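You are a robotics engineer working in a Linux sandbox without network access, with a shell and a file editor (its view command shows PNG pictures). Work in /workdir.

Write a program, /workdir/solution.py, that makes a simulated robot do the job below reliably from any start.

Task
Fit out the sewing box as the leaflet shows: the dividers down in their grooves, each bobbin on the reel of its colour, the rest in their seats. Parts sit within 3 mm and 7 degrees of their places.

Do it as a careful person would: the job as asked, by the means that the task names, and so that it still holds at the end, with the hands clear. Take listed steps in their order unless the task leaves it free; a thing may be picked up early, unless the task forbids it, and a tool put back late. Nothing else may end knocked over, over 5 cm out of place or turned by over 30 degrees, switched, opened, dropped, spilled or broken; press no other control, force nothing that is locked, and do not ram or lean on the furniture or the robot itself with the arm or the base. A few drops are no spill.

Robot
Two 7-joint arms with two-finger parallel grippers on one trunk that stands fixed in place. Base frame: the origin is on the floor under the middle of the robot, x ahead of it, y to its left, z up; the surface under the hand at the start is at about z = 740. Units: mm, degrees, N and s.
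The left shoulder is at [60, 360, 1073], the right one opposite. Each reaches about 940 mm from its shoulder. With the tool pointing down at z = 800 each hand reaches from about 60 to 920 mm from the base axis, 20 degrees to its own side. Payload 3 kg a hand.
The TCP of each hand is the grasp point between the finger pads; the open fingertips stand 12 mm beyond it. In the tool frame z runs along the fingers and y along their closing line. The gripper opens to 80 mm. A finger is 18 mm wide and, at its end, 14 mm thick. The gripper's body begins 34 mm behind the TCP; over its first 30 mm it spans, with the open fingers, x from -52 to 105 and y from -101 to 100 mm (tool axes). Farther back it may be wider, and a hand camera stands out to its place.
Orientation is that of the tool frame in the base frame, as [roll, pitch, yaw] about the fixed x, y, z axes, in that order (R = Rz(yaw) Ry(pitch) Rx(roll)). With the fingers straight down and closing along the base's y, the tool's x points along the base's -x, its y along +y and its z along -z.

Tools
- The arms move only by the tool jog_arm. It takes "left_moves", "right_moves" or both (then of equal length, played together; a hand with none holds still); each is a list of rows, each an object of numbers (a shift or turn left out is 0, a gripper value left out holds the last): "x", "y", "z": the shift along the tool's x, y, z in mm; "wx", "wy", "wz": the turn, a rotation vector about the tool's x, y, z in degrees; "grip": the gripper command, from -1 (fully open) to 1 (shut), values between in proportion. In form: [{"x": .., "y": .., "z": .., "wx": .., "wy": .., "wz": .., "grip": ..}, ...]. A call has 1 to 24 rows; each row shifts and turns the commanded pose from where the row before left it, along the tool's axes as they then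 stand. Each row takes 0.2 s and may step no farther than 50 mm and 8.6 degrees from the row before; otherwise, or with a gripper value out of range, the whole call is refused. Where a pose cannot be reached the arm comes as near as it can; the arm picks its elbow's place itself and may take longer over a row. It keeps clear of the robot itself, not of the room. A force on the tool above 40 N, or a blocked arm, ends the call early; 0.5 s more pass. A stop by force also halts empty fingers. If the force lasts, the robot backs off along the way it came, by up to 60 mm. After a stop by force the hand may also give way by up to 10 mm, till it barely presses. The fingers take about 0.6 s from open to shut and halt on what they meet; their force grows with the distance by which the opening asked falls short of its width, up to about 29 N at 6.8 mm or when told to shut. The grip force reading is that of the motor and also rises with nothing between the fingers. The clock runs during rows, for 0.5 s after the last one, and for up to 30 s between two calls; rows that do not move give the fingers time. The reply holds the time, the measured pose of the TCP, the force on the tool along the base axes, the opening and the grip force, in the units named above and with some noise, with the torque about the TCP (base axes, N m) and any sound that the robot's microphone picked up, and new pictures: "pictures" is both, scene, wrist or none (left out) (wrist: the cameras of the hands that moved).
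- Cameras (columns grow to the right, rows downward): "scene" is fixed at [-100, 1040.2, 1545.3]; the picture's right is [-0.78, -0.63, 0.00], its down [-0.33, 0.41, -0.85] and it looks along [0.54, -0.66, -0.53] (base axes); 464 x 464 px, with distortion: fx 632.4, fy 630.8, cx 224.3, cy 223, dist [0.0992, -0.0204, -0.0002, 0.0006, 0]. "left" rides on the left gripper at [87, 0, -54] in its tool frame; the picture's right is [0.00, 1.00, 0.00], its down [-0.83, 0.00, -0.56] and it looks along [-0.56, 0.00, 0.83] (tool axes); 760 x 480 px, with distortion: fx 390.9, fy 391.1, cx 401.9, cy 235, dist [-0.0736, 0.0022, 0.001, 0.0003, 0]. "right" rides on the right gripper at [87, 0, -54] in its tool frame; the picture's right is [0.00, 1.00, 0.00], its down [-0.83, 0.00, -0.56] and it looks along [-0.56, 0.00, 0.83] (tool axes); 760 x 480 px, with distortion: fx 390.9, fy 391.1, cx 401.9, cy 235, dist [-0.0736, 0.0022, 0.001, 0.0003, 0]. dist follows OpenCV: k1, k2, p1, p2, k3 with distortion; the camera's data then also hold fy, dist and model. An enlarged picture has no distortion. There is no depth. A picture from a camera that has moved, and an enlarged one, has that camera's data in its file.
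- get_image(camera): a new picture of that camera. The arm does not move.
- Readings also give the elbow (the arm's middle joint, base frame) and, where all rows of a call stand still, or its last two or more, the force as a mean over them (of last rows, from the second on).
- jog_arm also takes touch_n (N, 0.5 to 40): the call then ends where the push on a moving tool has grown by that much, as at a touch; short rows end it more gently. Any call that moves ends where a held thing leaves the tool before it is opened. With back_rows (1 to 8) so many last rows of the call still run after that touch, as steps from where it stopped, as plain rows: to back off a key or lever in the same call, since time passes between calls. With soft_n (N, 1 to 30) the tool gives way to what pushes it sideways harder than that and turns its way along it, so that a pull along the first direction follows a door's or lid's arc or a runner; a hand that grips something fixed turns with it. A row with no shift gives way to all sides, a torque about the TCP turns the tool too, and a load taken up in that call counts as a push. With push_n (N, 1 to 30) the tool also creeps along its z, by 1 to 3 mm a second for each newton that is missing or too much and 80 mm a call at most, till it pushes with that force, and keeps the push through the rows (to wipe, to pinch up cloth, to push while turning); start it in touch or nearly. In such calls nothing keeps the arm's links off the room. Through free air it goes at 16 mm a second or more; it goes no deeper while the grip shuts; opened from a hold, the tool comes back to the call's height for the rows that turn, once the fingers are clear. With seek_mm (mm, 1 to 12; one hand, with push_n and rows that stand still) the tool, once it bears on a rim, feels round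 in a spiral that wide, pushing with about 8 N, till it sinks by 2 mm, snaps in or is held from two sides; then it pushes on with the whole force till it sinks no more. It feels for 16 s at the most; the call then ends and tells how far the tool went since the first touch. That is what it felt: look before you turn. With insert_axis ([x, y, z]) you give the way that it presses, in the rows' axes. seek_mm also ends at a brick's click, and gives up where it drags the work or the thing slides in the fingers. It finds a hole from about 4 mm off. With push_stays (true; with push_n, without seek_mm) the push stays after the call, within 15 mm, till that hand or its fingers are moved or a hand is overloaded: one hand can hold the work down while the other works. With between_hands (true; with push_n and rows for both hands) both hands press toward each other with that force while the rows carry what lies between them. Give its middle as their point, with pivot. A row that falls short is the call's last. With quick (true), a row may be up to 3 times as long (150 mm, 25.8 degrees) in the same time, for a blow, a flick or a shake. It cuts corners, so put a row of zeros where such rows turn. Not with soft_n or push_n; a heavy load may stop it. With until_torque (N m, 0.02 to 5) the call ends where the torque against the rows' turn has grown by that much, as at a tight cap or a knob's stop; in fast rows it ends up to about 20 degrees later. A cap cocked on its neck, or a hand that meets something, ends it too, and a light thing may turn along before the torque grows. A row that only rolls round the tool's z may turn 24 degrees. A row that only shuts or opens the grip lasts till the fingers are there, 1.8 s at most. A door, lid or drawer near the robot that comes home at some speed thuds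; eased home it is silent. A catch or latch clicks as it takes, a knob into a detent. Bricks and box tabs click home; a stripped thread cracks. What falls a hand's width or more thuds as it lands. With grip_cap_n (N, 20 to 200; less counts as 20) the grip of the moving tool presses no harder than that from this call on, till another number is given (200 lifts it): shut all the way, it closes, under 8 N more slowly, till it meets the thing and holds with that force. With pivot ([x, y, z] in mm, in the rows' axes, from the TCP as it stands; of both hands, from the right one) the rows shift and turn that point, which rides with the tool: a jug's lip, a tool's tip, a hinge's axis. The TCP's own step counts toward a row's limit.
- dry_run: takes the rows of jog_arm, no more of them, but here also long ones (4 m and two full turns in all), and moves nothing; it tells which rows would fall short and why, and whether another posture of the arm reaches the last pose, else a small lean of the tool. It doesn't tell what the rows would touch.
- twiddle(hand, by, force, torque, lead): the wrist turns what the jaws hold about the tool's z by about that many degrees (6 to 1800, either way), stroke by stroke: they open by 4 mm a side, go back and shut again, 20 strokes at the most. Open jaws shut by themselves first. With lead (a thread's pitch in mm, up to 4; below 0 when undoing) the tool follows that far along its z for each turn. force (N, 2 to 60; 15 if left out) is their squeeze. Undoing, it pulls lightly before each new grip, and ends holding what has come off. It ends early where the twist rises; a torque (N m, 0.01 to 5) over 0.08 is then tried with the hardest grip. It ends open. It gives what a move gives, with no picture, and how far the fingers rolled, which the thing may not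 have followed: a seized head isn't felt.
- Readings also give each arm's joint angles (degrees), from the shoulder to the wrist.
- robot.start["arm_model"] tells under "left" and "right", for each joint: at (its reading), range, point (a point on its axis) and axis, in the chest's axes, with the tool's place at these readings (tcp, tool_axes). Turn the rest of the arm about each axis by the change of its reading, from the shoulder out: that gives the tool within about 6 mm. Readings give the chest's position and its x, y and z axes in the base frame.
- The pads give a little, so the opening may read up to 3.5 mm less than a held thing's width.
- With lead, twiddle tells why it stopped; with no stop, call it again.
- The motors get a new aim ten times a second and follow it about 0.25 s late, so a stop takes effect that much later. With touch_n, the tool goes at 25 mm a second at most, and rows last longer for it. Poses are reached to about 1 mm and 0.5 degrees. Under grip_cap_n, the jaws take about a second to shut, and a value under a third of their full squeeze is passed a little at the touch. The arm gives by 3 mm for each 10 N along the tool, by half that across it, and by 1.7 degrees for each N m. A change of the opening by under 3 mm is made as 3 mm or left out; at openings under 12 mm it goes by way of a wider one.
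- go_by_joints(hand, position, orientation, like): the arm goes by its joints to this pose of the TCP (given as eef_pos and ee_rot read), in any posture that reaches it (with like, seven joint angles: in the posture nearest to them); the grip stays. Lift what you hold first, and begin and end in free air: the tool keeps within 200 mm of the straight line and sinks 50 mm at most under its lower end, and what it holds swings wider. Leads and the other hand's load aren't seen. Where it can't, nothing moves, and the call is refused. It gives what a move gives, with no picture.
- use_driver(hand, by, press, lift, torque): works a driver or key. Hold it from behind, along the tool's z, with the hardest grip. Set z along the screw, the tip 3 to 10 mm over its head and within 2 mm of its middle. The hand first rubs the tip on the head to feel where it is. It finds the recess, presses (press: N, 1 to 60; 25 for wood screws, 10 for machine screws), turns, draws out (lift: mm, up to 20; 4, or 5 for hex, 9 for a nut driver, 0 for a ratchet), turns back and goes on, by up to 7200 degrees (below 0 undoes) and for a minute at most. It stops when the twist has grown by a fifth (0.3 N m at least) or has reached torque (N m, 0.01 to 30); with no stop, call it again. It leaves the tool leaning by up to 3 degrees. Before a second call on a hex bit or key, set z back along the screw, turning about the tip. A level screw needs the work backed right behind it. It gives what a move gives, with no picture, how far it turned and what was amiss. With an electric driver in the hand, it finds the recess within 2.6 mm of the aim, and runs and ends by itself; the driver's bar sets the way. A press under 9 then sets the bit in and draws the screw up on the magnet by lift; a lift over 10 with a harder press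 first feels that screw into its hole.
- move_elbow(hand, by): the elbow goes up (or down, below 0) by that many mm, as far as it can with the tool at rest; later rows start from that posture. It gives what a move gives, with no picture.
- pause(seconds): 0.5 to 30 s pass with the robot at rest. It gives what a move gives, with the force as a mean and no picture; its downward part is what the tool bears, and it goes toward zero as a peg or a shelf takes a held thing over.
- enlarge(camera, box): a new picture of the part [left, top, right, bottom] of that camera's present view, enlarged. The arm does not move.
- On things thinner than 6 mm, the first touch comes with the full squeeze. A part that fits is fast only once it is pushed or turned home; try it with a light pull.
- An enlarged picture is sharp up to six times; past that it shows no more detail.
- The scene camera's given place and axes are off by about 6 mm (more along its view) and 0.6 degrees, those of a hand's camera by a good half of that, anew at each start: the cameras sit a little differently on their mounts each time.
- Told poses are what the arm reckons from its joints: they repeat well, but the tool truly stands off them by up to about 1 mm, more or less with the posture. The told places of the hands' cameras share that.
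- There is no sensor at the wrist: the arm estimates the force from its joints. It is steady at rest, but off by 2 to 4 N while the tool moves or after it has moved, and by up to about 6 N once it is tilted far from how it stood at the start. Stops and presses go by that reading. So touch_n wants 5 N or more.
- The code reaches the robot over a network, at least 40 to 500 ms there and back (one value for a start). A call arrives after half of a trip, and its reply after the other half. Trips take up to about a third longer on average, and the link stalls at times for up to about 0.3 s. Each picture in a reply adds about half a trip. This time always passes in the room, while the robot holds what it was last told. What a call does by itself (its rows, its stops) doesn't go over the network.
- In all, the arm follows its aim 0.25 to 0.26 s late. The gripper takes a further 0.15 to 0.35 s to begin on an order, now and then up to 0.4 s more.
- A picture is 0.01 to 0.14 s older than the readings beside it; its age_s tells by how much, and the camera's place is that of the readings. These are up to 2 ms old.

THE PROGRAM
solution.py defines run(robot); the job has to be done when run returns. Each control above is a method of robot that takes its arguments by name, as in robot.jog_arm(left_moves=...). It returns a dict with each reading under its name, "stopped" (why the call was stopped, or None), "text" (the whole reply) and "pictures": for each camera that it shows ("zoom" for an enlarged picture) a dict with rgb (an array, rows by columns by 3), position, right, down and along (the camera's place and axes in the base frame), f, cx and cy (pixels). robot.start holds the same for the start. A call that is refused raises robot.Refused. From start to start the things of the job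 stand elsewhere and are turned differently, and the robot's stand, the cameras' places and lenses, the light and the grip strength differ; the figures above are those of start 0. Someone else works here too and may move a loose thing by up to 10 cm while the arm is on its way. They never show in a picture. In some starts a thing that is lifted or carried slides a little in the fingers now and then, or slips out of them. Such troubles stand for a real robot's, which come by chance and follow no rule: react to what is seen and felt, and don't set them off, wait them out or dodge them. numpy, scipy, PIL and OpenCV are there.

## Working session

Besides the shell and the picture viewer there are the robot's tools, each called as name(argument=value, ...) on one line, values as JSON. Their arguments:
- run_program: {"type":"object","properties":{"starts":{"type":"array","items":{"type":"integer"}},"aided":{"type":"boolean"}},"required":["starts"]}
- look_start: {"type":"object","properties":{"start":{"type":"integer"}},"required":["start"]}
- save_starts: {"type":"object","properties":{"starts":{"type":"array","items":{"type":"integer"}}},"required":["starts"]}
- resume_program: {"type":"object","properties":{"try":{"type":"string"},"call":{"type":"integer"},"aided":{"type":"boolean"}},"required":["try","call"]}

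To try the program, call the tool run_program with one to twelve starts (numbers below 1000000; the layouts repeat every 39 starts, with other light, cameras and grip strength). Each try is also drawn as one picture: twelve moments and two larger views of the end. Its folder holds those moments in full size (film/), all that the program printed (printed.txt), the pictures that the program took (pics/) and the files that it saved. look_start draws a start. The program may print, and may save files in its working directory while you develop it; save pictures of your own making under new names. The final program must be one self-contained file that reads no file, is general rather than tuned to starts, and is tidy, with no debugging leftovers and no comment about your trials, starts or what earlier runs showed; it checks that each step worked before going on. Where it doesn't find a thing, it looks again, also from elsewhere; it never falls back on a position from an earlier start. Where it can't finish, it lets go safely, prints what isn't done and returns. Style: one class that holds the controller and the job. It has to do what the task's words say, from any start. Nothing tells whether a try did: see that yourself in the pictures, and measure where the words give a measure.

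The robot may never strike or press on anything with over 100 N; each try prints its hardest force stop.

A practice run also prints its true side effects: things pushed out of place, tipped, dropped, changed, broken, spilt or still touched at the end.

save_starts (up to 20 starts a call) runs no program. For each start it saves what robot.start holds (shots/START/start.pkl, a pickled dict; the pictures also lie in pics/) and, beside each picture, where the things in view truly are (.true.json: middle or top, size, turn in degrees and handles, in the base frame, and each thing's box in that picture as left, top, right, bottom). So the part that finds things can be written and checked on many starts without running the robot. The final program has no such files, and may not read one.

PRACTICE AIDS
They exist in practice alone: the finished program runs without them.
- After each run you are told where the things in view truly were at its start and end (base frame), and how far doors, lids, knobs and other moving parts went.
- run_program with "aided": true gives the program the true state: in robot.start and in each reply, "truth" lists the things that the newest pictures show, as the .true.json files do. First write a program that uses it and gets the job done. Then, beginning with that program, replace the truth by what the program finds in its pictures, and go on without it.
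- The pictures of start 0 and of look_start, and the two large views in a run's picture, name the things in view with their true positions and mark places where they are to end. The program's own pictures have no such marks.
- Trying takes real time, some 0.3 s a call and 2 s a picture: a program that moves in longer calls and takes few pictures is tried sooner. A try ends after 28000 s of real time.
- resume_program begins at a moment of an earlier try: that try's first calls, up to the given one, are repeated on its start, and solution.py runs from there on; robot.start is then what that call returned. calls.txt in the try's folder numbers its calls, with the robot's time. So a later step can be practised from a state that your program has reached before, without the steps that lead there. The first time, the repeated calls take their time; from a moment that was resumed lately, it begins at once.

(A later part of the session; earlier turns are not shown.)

View /workdir/pics/sheet0.png

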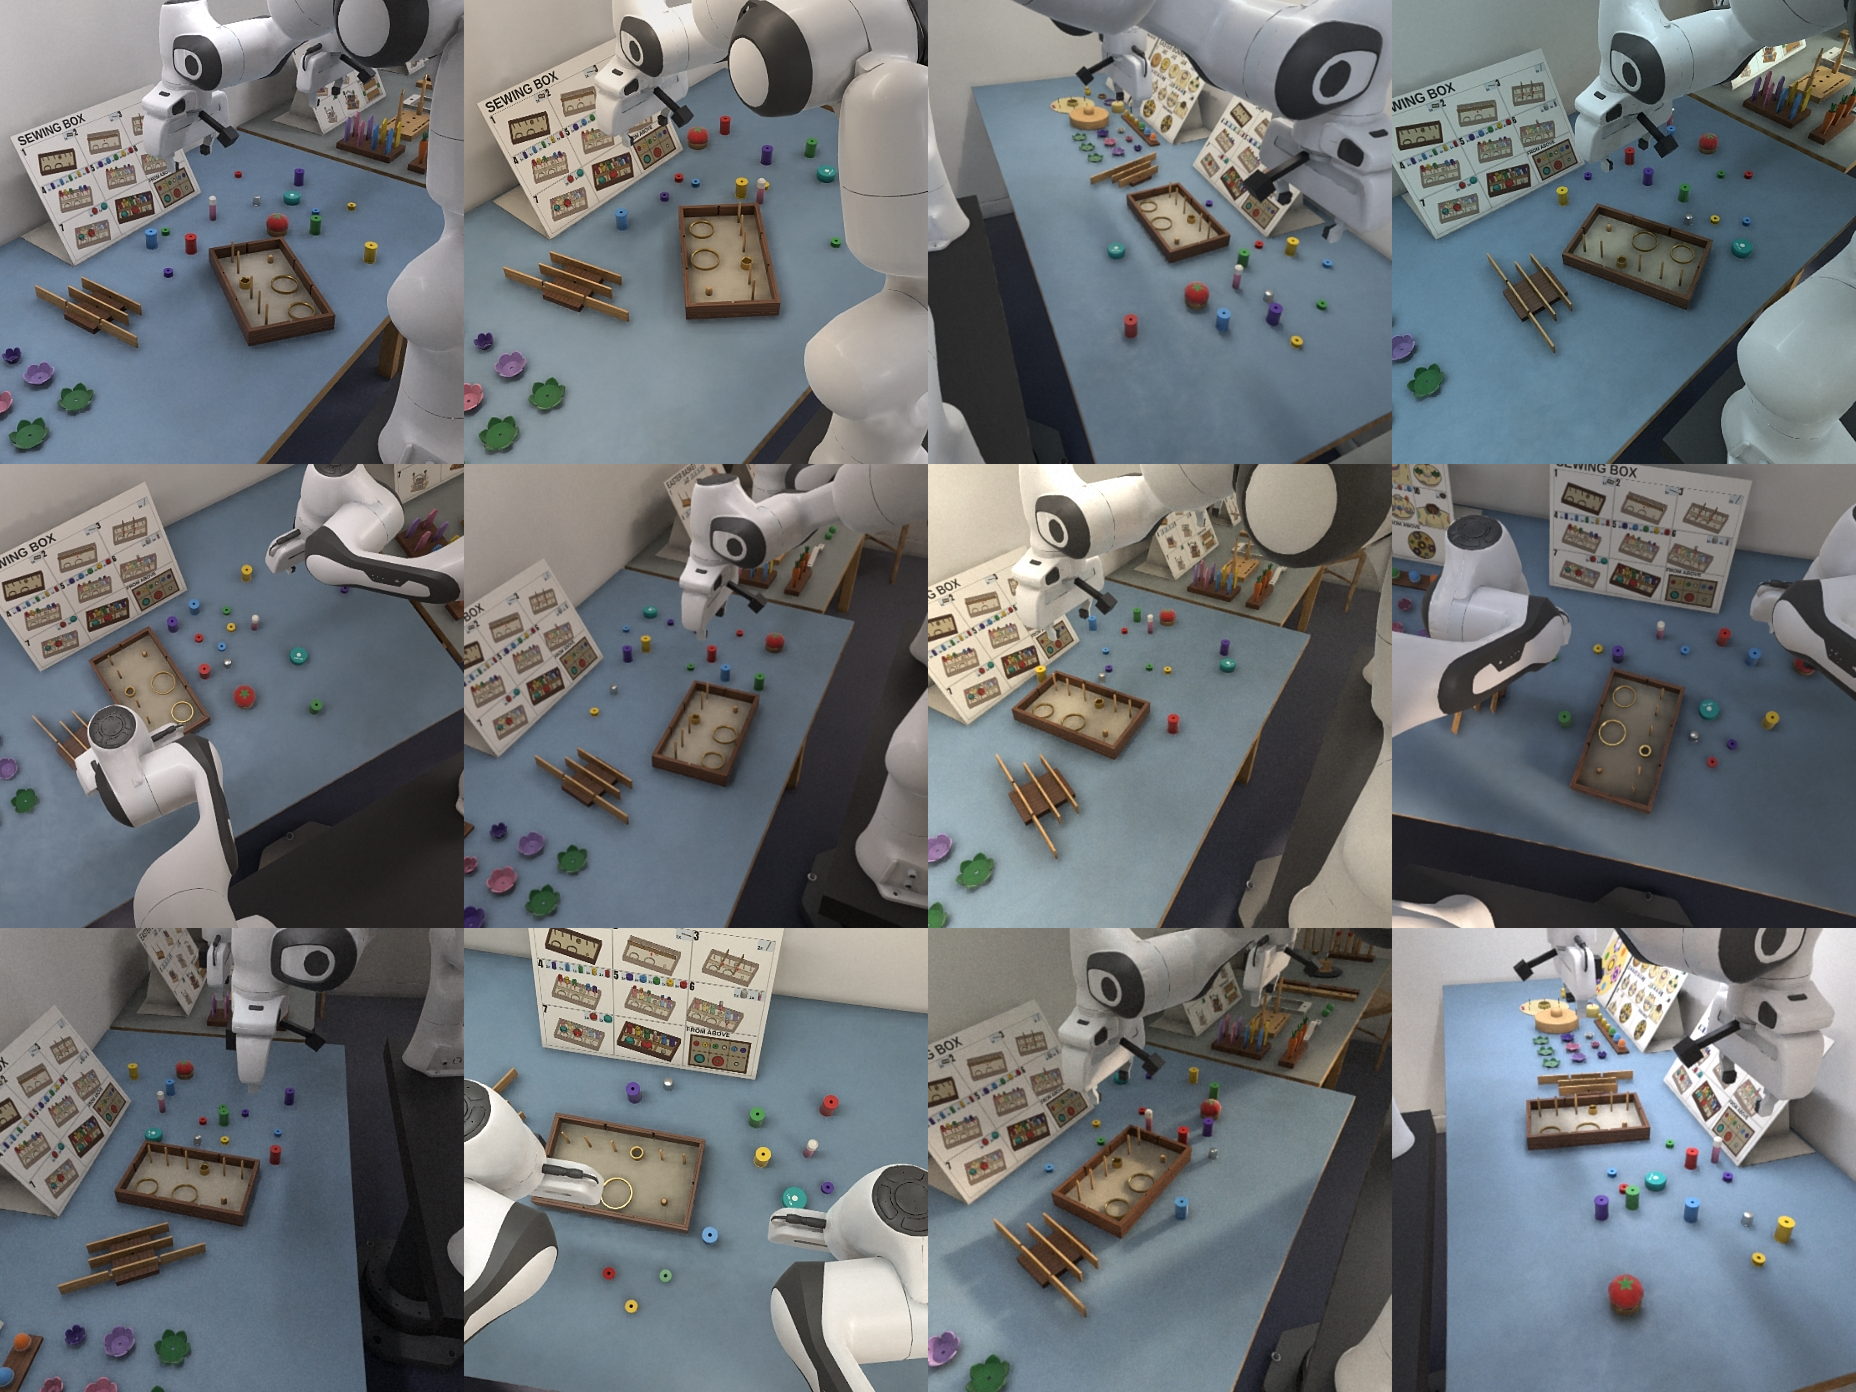

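```bash
cd /workdir; cat > solution.py <<'E'
import numpy as np, pickle
from scipy.spatial.transform import Rotation as Rot
from PIL import Image
def Rof(e): return Rot.from_euler('xyz',e,degrees=True).as_matrix()
def down(yaw,pitch=0): return Rot.from_euler('z',yaw,degrees=True).as_matrix()@Rot.from_euler('y',pitch,degrees=True).as_matrix()@np.diag([-1.,1,-1])
def run(robot):
    st={'r':robot.start}
    print([m for m in dir(robot) if not m.startswith('_')])
    def go(h,p,R,grip=None,**k):
        r=st['r']; p0=np.array(r[h+'_eef_pos']); R0=Rof(r[h+'_ee_rot']); p=np.array(p,float)
        rv=Rot.from_matrix(R0.T@R).as_rotvec(degrees=True)
        n=int(max(1,np.ceil(np.linalg.norm(p-p0)/45),np.ceil(np.linalg.norm(rv)/8)))
        rows=[];Rc=R0
        for i in range(n):
            d=Rc.T@(p-p0)/n
            row=dict(x=d[0],y=d[1],z=d[2],wx=rv[0]/n,wy=rv[1]/n,wz=rv[2]/n)
            if grip is not None: row['grip']=grip
            rows.append({a:float(b) for a,b in row.items()}); Rc=Rc@Rot.from_rotvec(rv/n,degrees=True).as_matrix()
        while rows:
            st['r']=robot.jog_arm(**{h+'_moves':rows[:24]},**k); rows=rows[24:]
        print(h,p,st['r'][h+'_eef_pos'],st['r'][h+'_ee_rot'],st['r']['stopped'],st['r']['time'])
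    n=[0]
    def snap(h,box=None):
        r=robot.get_image(camera=h) if box is None else robot.enlarge(camera=h,box=box)
        for c,p in r['pictures'].items():
            print(n[0],c,p['rgb'].shape,{a:b for a,b in p.items() if a!='rgb'})
            pickle.dump((p,{k:v for k,v in r.items() if k!='pictures'}),open(f'p{n[0]:02d}.pkl','wb'))
        n[0]+=1
        print(r['text'][:300])
    go('right',[500,-400,1050],down(0))
    go('left',[700,110,1050],down(0,-25))
    snap('left')
    snap('left',[200,0,600,250])
    snap('left',[200,130,600,380])
    go('left',[471+20,194,950],down(0,20))
    snap('left')
    snap('left',[200,100,600,350])
    go('left',[471-30,194,900],down(0,0))
    snap('left')
    go('left',[650,450,900],down(0,0))
    snap('left')
    go('left',[690,330,880],down(90,0))
    snap('left')
    snap('left',[200,0,600,250])
E
```

```text
(no output)
```

run_program(starts=[0], aided=true)

```text
start 0: the program ran to its end; ended at 14 s after 15 calls; force stops 0; side effects: none; picture: runs/004_start0/film.png
truly, at the start (base frame, mm): sewing box middle [471.0, 194.0, 774.0], turned -35.0 degrees; long divider middle [693.0, 483.0, 759.0], turned 4.0 degrees; short divider middle [695.0, 447.0, 759.0], turned 4.0 degrees; short divider middle [698.0, 411.0, 759.0], turned 4.0 degrees; red cotton reel middle [693.0, 174.0, 760.0], turned -11.0 degrees; red bobbin middle [832.0, -180.0, 746.0], turned 47.0 degrees; yellow cotton reel middle [364.0, -42.0, 760.0], turned 55.0 degrees; yellow bobbin middle [504.0, -216.0, 746.0], turned -144.0 degrees; green cotton reel middle [516.0, -66.0, 760.0], turned -149.0 degrees; green bobbin middle [788.0, 157.0, 746.0], turned -129.0 degrees; blue cotton reel middle [777.0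, 215.0, 760.0], turned -106.0 degrees; blue bobbin middle [560.0, -138.0, 746.0], turned -90.0 degrees; purple cotton reel middle [678.0, -245.0, 760.0], turned -7.0 degrees; purple bobbin middle [673.0, 272.0, 746.0], turned 84.0 degrees; needle tube middle [742.0, 38.0, 772.0], turned 68.0 degrees; round tape measure middle [640.0, -155.0, 750.0], turned -127.0 degrees
truly, at the end (base frame, mm): sewing box middle [471.0, 194.0, 774.0], turned -35.0 degrees; long divider middle [693.0, 483.0, 759.0], turned 4.0 degrees; short divider middle [695.0, 447.0, 759.0], turned 4.0 degrees; short divider middle [698.0, 411.0, 759.0], turned 4.0 degrees; red cotton reel middle [693.0, 174.0, 760.0], turned -11.0 degrees; red bobbin middle [832.0, -180.0, 746.0], turned 47.0 degrees; yellow cotton reel middle [364.0, -42.0, 760.0], turned 55.0 degrees; yellow bobbin middle [504.0, -216.0, 746.0], turned -144.0 degrees; green cotton reel middle [516.0, -66.0, 760.0], turned -149.0 degrees; green bobbin middle [788.0, 157.0, 746.0], turned -129.0 degrees; blue cotton reel middle [777.0, 215.0, 760.0], turned -106.0 degrees; blue bobbin middle [560.0, -138.0, 746.0], turned -90.0 degrees; purple cotton reel middle [678.0, -245.0, 760.0], turned -7.0 degrees; purple bobbin middle [673.0, 272.0, 746.0], turned 84.0 degrees; needle tube middle [742.0, 38.0, 772.0], turned 68.0 degrees; round tape measure middle [640.0, -155.0, 750.0], turned -127.0 degrees
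5142, 0.0009, 0.8577]), 'along': array([ 8.577e-01,  5.000e-04, -5.142e-01]), 'f': 720.5, 'cx': 384.0, 'cy': 201.3, 'age_s': 0.017}
1.84 times; it has an f, cx and cy of its own
left [491. 194. 950.] [491.3, 194.2, 948.9] [180.0, -19.4, 179.7] None 5.7
3 left (480, 760, 3) {'position': array([ 426.7,  194.7, 1028. ]), 'right': array([ 4.1e-03,  1.0e+00, -1.0e-04]), 'down': array([ 0.9669, -0.004 ,  0.255 ]), 'along': array([ 0.255 , -0.0012, -0.967 ]), 'f': 390.9, 'cx': 401.9, 'cy': 235.0, 'fy': 391.1, 'dist': array([-0.0736,  0.0022,  0.001 ,  0.0003,  0.    ]), 'model': 'radial', 'age_s': 0.032}
taken
4 zoom (479, 760, 3) {'position': array([ 427.3,  195.3, 1028.2]), 'right': array([ 0.0038,  1.    , -0.0061]), 'down': array([ 0.9686, -0.0022,  0.2485]), 'along': array([ 0.2485, -0.0069, -0.9686]), 'f': 720.3, 'cx': 383.9, 'cy': 259.2, 'age_s': 0.027}
1.84 times; it has an f, cx and cy of its own
left [441. 194. 900.] [441.5, 193.7, 899.7] [-179.8, -0.5, -179.8] None 7.5
5 left (480, 760, 3) {'position': array([353.7, 194.1, 954.1]), 'right': array([-0.0047,  1.    , -0.003 ]), 'down': array([0.8325, 0.0055, 0.554 ]), 'along': array([ 5.540e-01,  1.000e-04, -8.325e-01]), 'f': 390.9, 'cx': 401.9, 'cy': 235.0, 'fy': 391.1, 'dist': array([-0.0736,  0.0022,  0.001 ,  0.0003,  0.    ]), 'model': 'radial', 'age_s': 0.03}
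taken
left [650. 450. 900.] [649.7, 450.4, 900.6] [179.9, -0.3, 179.9] None 9.9
6 left (480, 760, 3) {'position': array([562.2, 450.8, 954.3]), 'right': array([-8.0e-04,  1.0e+00,  3.4e-03]), 'down': array([ 0.8293, -0.0013,  0.5588]), 'along': array([ 0.5588,  0.0033, -0.8293]), 'f': 390.9, 'cx': 401.9, 'cy': 235.0, 'fy': 391.1, 'dist': array([-0.0736,  0.0022,  0.001 ,  0.0003,  0.    ]), 'model': 'radial', 'age_s': 0.043}
taken
left [690. 330. 880.] [690.0, 329.3, 880.3] [-179.6, -0.2, -89.9] None 13.3
7 left (480, 760, 3) {'position': array([689.2, 243.4, 934.5]), 'right': array([-1.    , -0.0046, -0.0077]), 'down': array([-0.0082,  0.8288,  0.5596]), 'along': array([ 0.0038,  0.5596, -0.8288]), 'f': 390.9, 'cx': 401.9, 'cy': 235.0, 'fy': 391.1, 'dist': array([-0.0736,  0.0022,  0.001 ,  0.0003,  0.    ]), 'model': 'radial', 'age_s': 0.017}
taken
8 zoom (479, 760, 3) {'position': array([689.2, 243.5, 934.3]), 'right': array([-1.    , -0.0038, -0.0071]), 'down': array([-0.0072,  0.8287,  0.5596]), 'along': array([ 0.0038,  0.5597, -0.8287]), 'f': 704.6, 'cx': 384.0, 'cy': 449.3, 'age_s': 0.018}
1.80 times; it has an f, cx and cy of its own
```

```bash
cd /workdir/runs/004_start0; ls . pics film; head -c 1500 printed.txt; cat calls.txt
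```

```text
.:
calls.txt
film
film.png
p00.pkl
p01.pkl
p02.pkl
p03.pkl
p04.pkl
p05.pkl
p06.pkl
p07.pkl
p08.pkl
pics
printed.txt
solution.py

film:
00_0s.png
01_0s.png
02_6s.png
03_6s.png
04_6s.png
05_6s.png
06_13s.png
07_13s.png
08_13s.png
09_13s.png
10_14s.png
11_14s.png

pics:
000_left.json
000_left.png
000_right.json
000_right.png
000_scene.json
000_scene.png
003_left.json
003_left.png
004_zoom.json
004_zoom.png
005_zoom.json
005_zoom.png
008_left.json
008_left.png
009_zoom.json
009_zoom.png
011_left.json
011_left.png
013_left.json
013_left.png
016_left.json
016_left.png
017_zoom.json
017_zoom.png
['Refused', 'start']
right [ 500. -400. 1050.] [499.5, -399.6, 1050.2] [179.8, 0.1, -179.9] None 1.8
left [ 700.  110. 1050.] [699.6, 110.1, 1051.3] [179.9, 24.8, -179.9] None 3.2
0 left (480, 760, 3) {'position': array([ 597.2,  109.2, 1062.7]), 'right': array([-1.5e-03,  1.0e+00,  6.0e-04]), 'down': array([5.150e-01, 3.000e-04, 8.572e-01]), 'along': array([ 0.8572,  0.0016, -0.515 ]), 'f': 390.9, 'cx': 401.9, 'cy': 235.0, 'fy': 391.1, 'dist': array([-0.0736,  0.0022,  0.001 ,  0.0003,  0.    ]), 'model': 'radial', 'age_s': 0.029}
taken
1 zoom (479, 760, 3) {'position': array([ 597.2,  109.8, 1062.6]), 'right': array([-8.e-04,  1.e+00, -2.e-04]), 'down': array([5.143e-01, 6.000e-04, 8.577e-01]), 'along': array([ 8.577e-01,  6.000e-04, -5.143e-01]), 'f': 704.6, 'cx': 384.0, 'cy': 449.3, 'age_s': 0.016}
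1.80 times; it has an f, cx and cy of its own
2 zoom (479, 760, 3) {'position': array([ 597.1,  110. , 1062.6]), 'right': array([-9.e-04,  1.e+00, -6.e-04]), 'down': array([0.5142, 0.0009, 0.8577]), 'along': array([ 8.577e-01,  5.000e-04, -5.142e-01]), 'f': 720.5, 'cx': 384.0, 'cy': 201.3, 'age_s': 0.017}
1.84 times; it has an f, cx and cy of its own
left [491. 194. 950.] [491.3, 194.2, 948.9] [180.0, -19.4, 179.7] None 5.7
3 left (480, 760, 3) {'position': array([ 426.7,  194.7, 1028. ]), 'right': array([ 4.1e-03,  1.0e+00, -1.0e-04]), 'down': array([ 0.9669, -0.004 ,  0.255 ]), 'along': array([ 0.255 , -0.0012, -0.967 ]), 'f': 390.9, 'cx': 401.9, 'cy': 235.0, 'fy': 391.1, 'di1 1.8 s jog_arm
2 3.2 s jog_arm
3 3.4 s get_image
4 3.6 s enlarge
5 3.8 s enlarge
6 5.7 s jog_arm
7 5.8 s get_image
8 6.2 s enlarge
9 7.5 s jog_arm
10 7.6 s get_image
11 9.9 s jog_arm
12 10.1 s get_image
13 13.3 s jog_arm
14 13.4 s get_image
15 13.6 s enlarge
```

```bash
cd /workdir/runs/004_start0; python3 -c "
from PIL import Image
Image.open('pics/003_left.png').rotate(180).resize((1520,960),Image.LANCZOS).save('/workdir/pics/a.png')
Image.open('pics/008_left.png').resize((1520,960),Image.LANCZOS).save('/workdir/pics/b.png')
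"
```

```text
(no output)
```

View /workdir/pics/a.png

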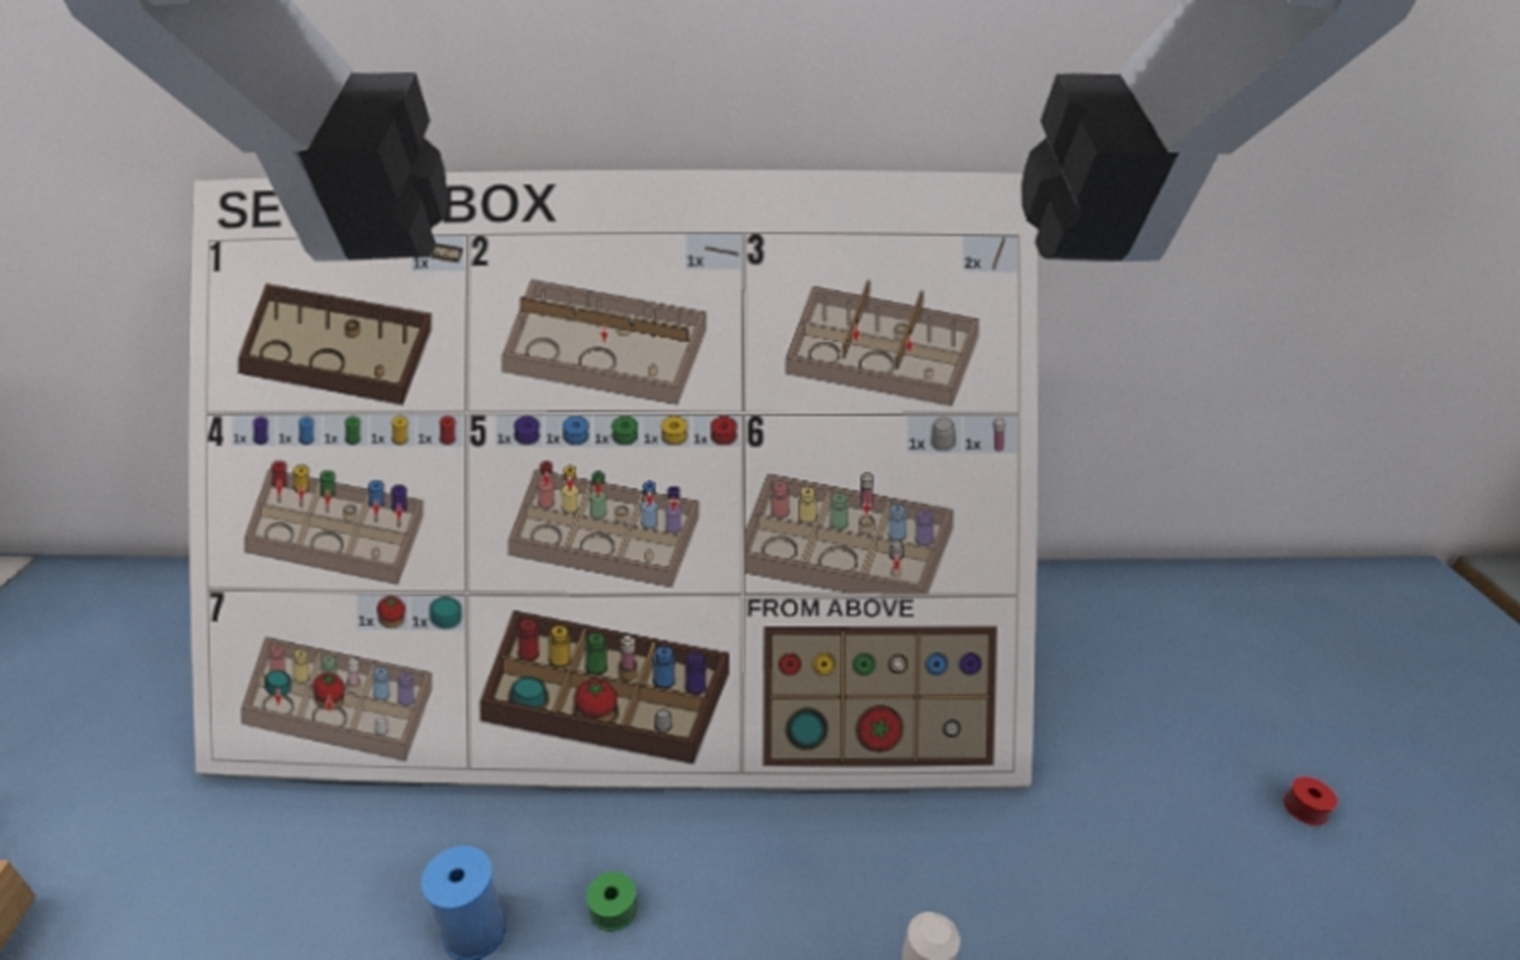

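View /workdir/pics/b.png

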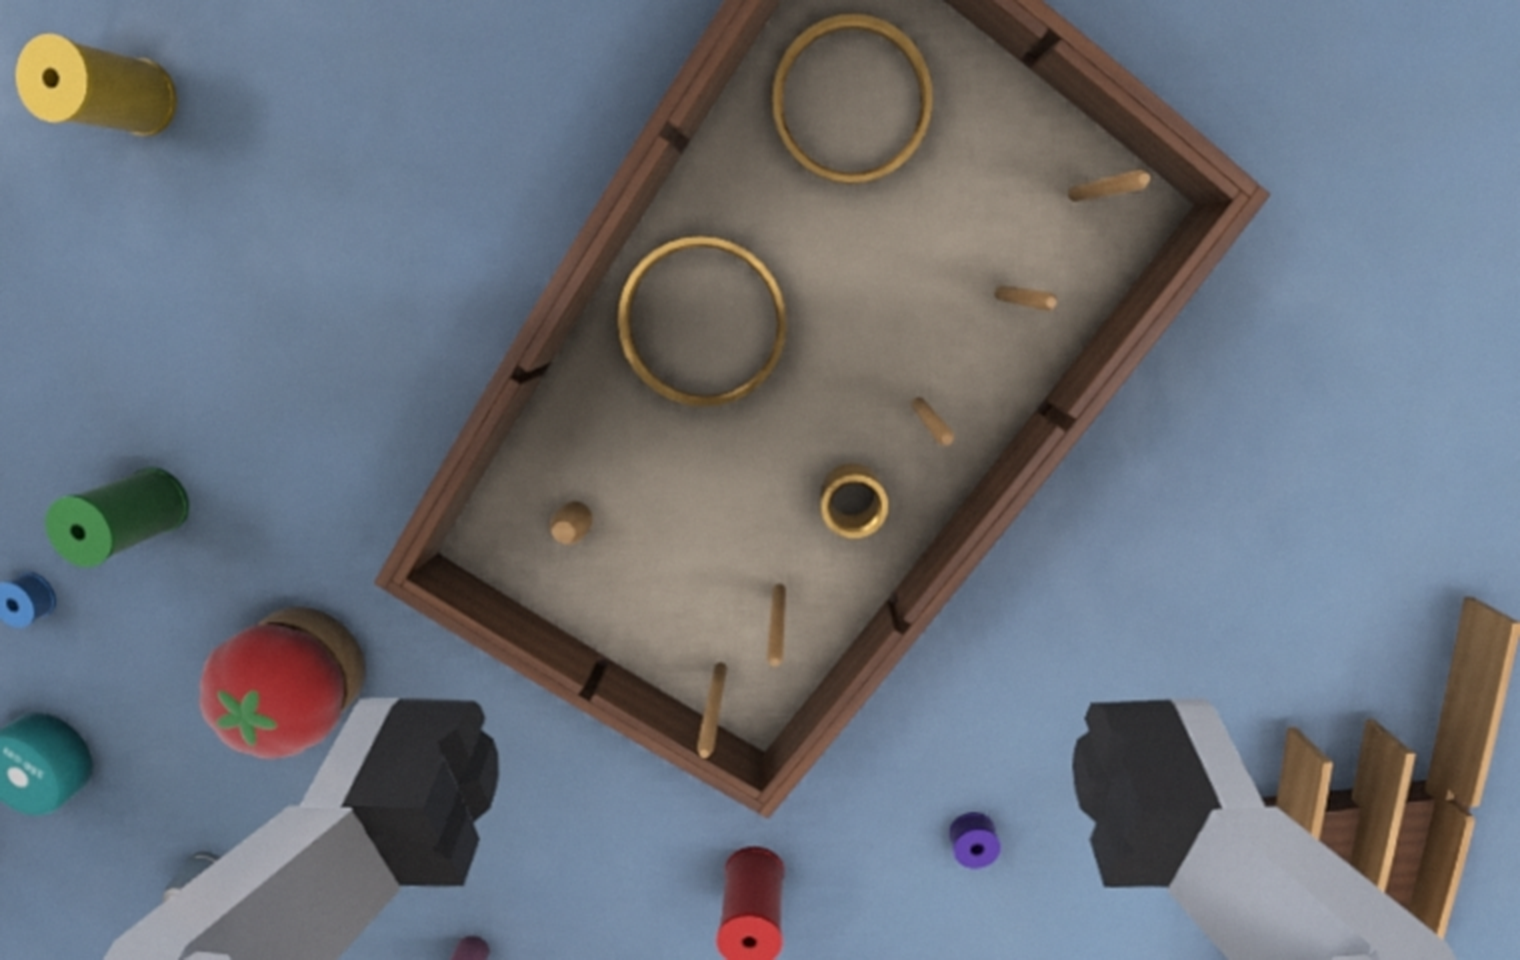

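View /workdir/runs/004_start0/pics/016_left.png

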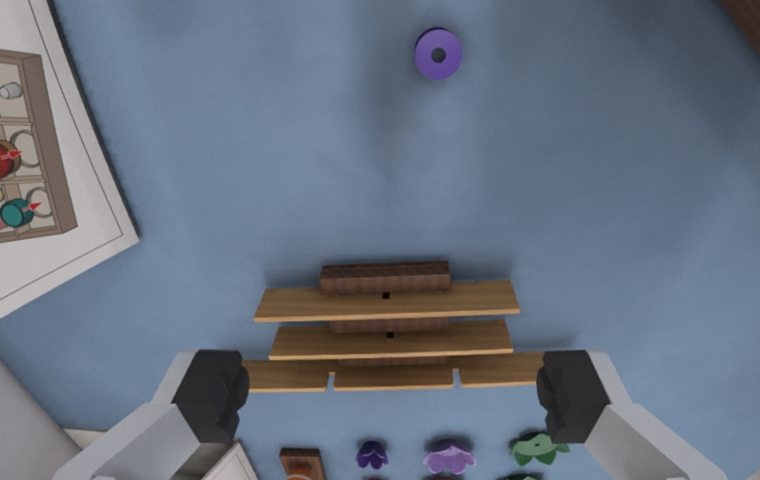

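View /workdir/runs/004_start0/film.png

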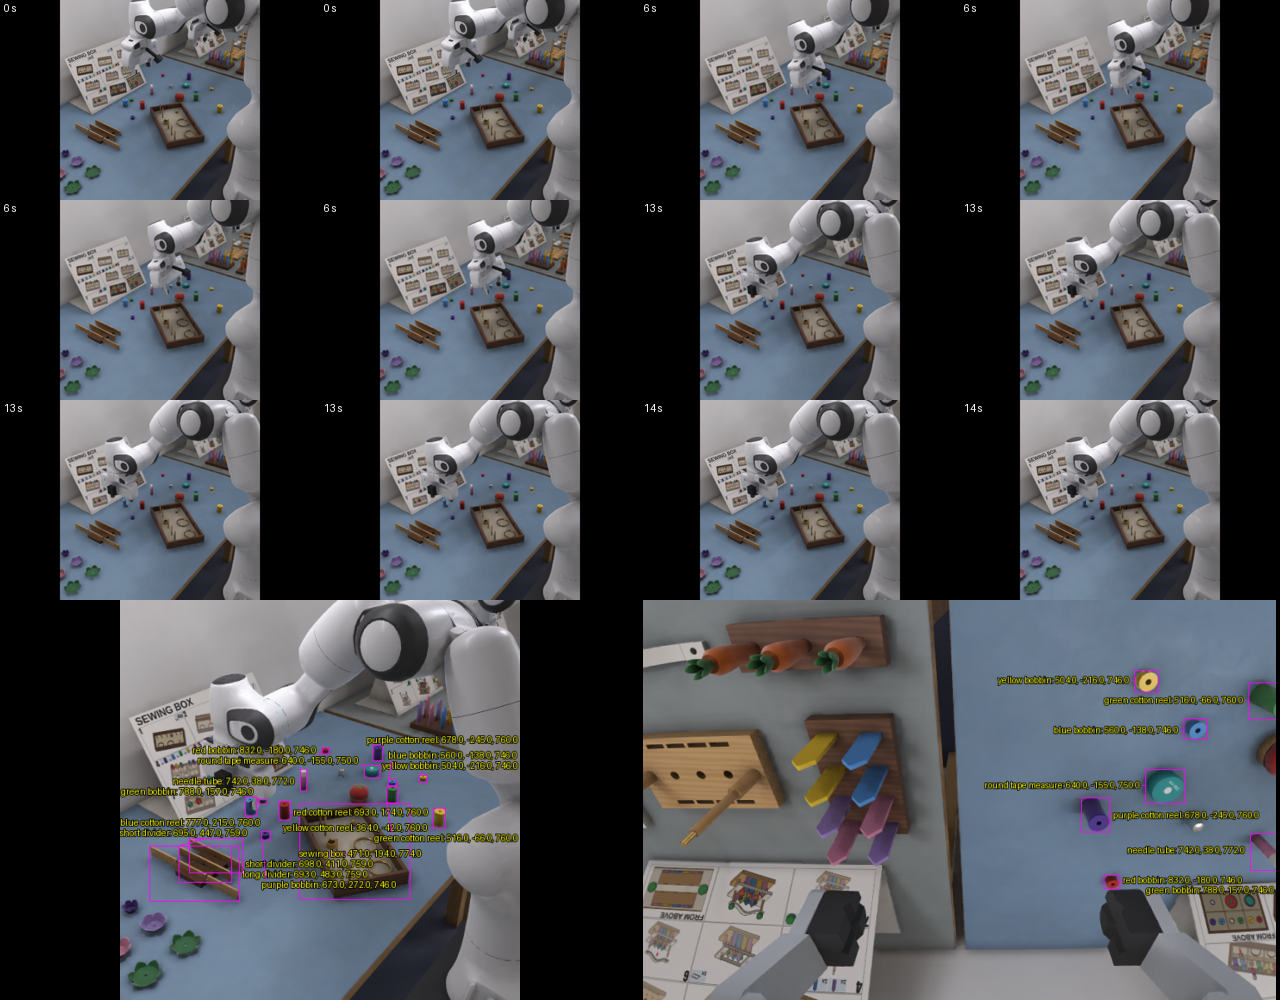

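```bash
cd /workdir; python3 - <<'E'
from PIL import Image, ImageDraw
import pickle
for k in range(2):
    im=Image.new('RGB',(475*4,300*5))
    for i in range(20):
        s=k*20+i
        if s>38: break
        d=pickle.load(open(f'/workdir/shots/{s}/start.pkl','rb'))
        a=Image.fromarray(d['pictures']['left']['rgb']).rotate(180).resize((475,300),Image.LANCZOS)
        ImageDraw.Draw(a).text((3,3),str(s),fill=(255,0,0))
        im.paste(a,(475*(i%4),300*(i//4)))
    im.save(f'/workdir/pics/lsheet{k}.png')
E
```

```text
(no output)
```

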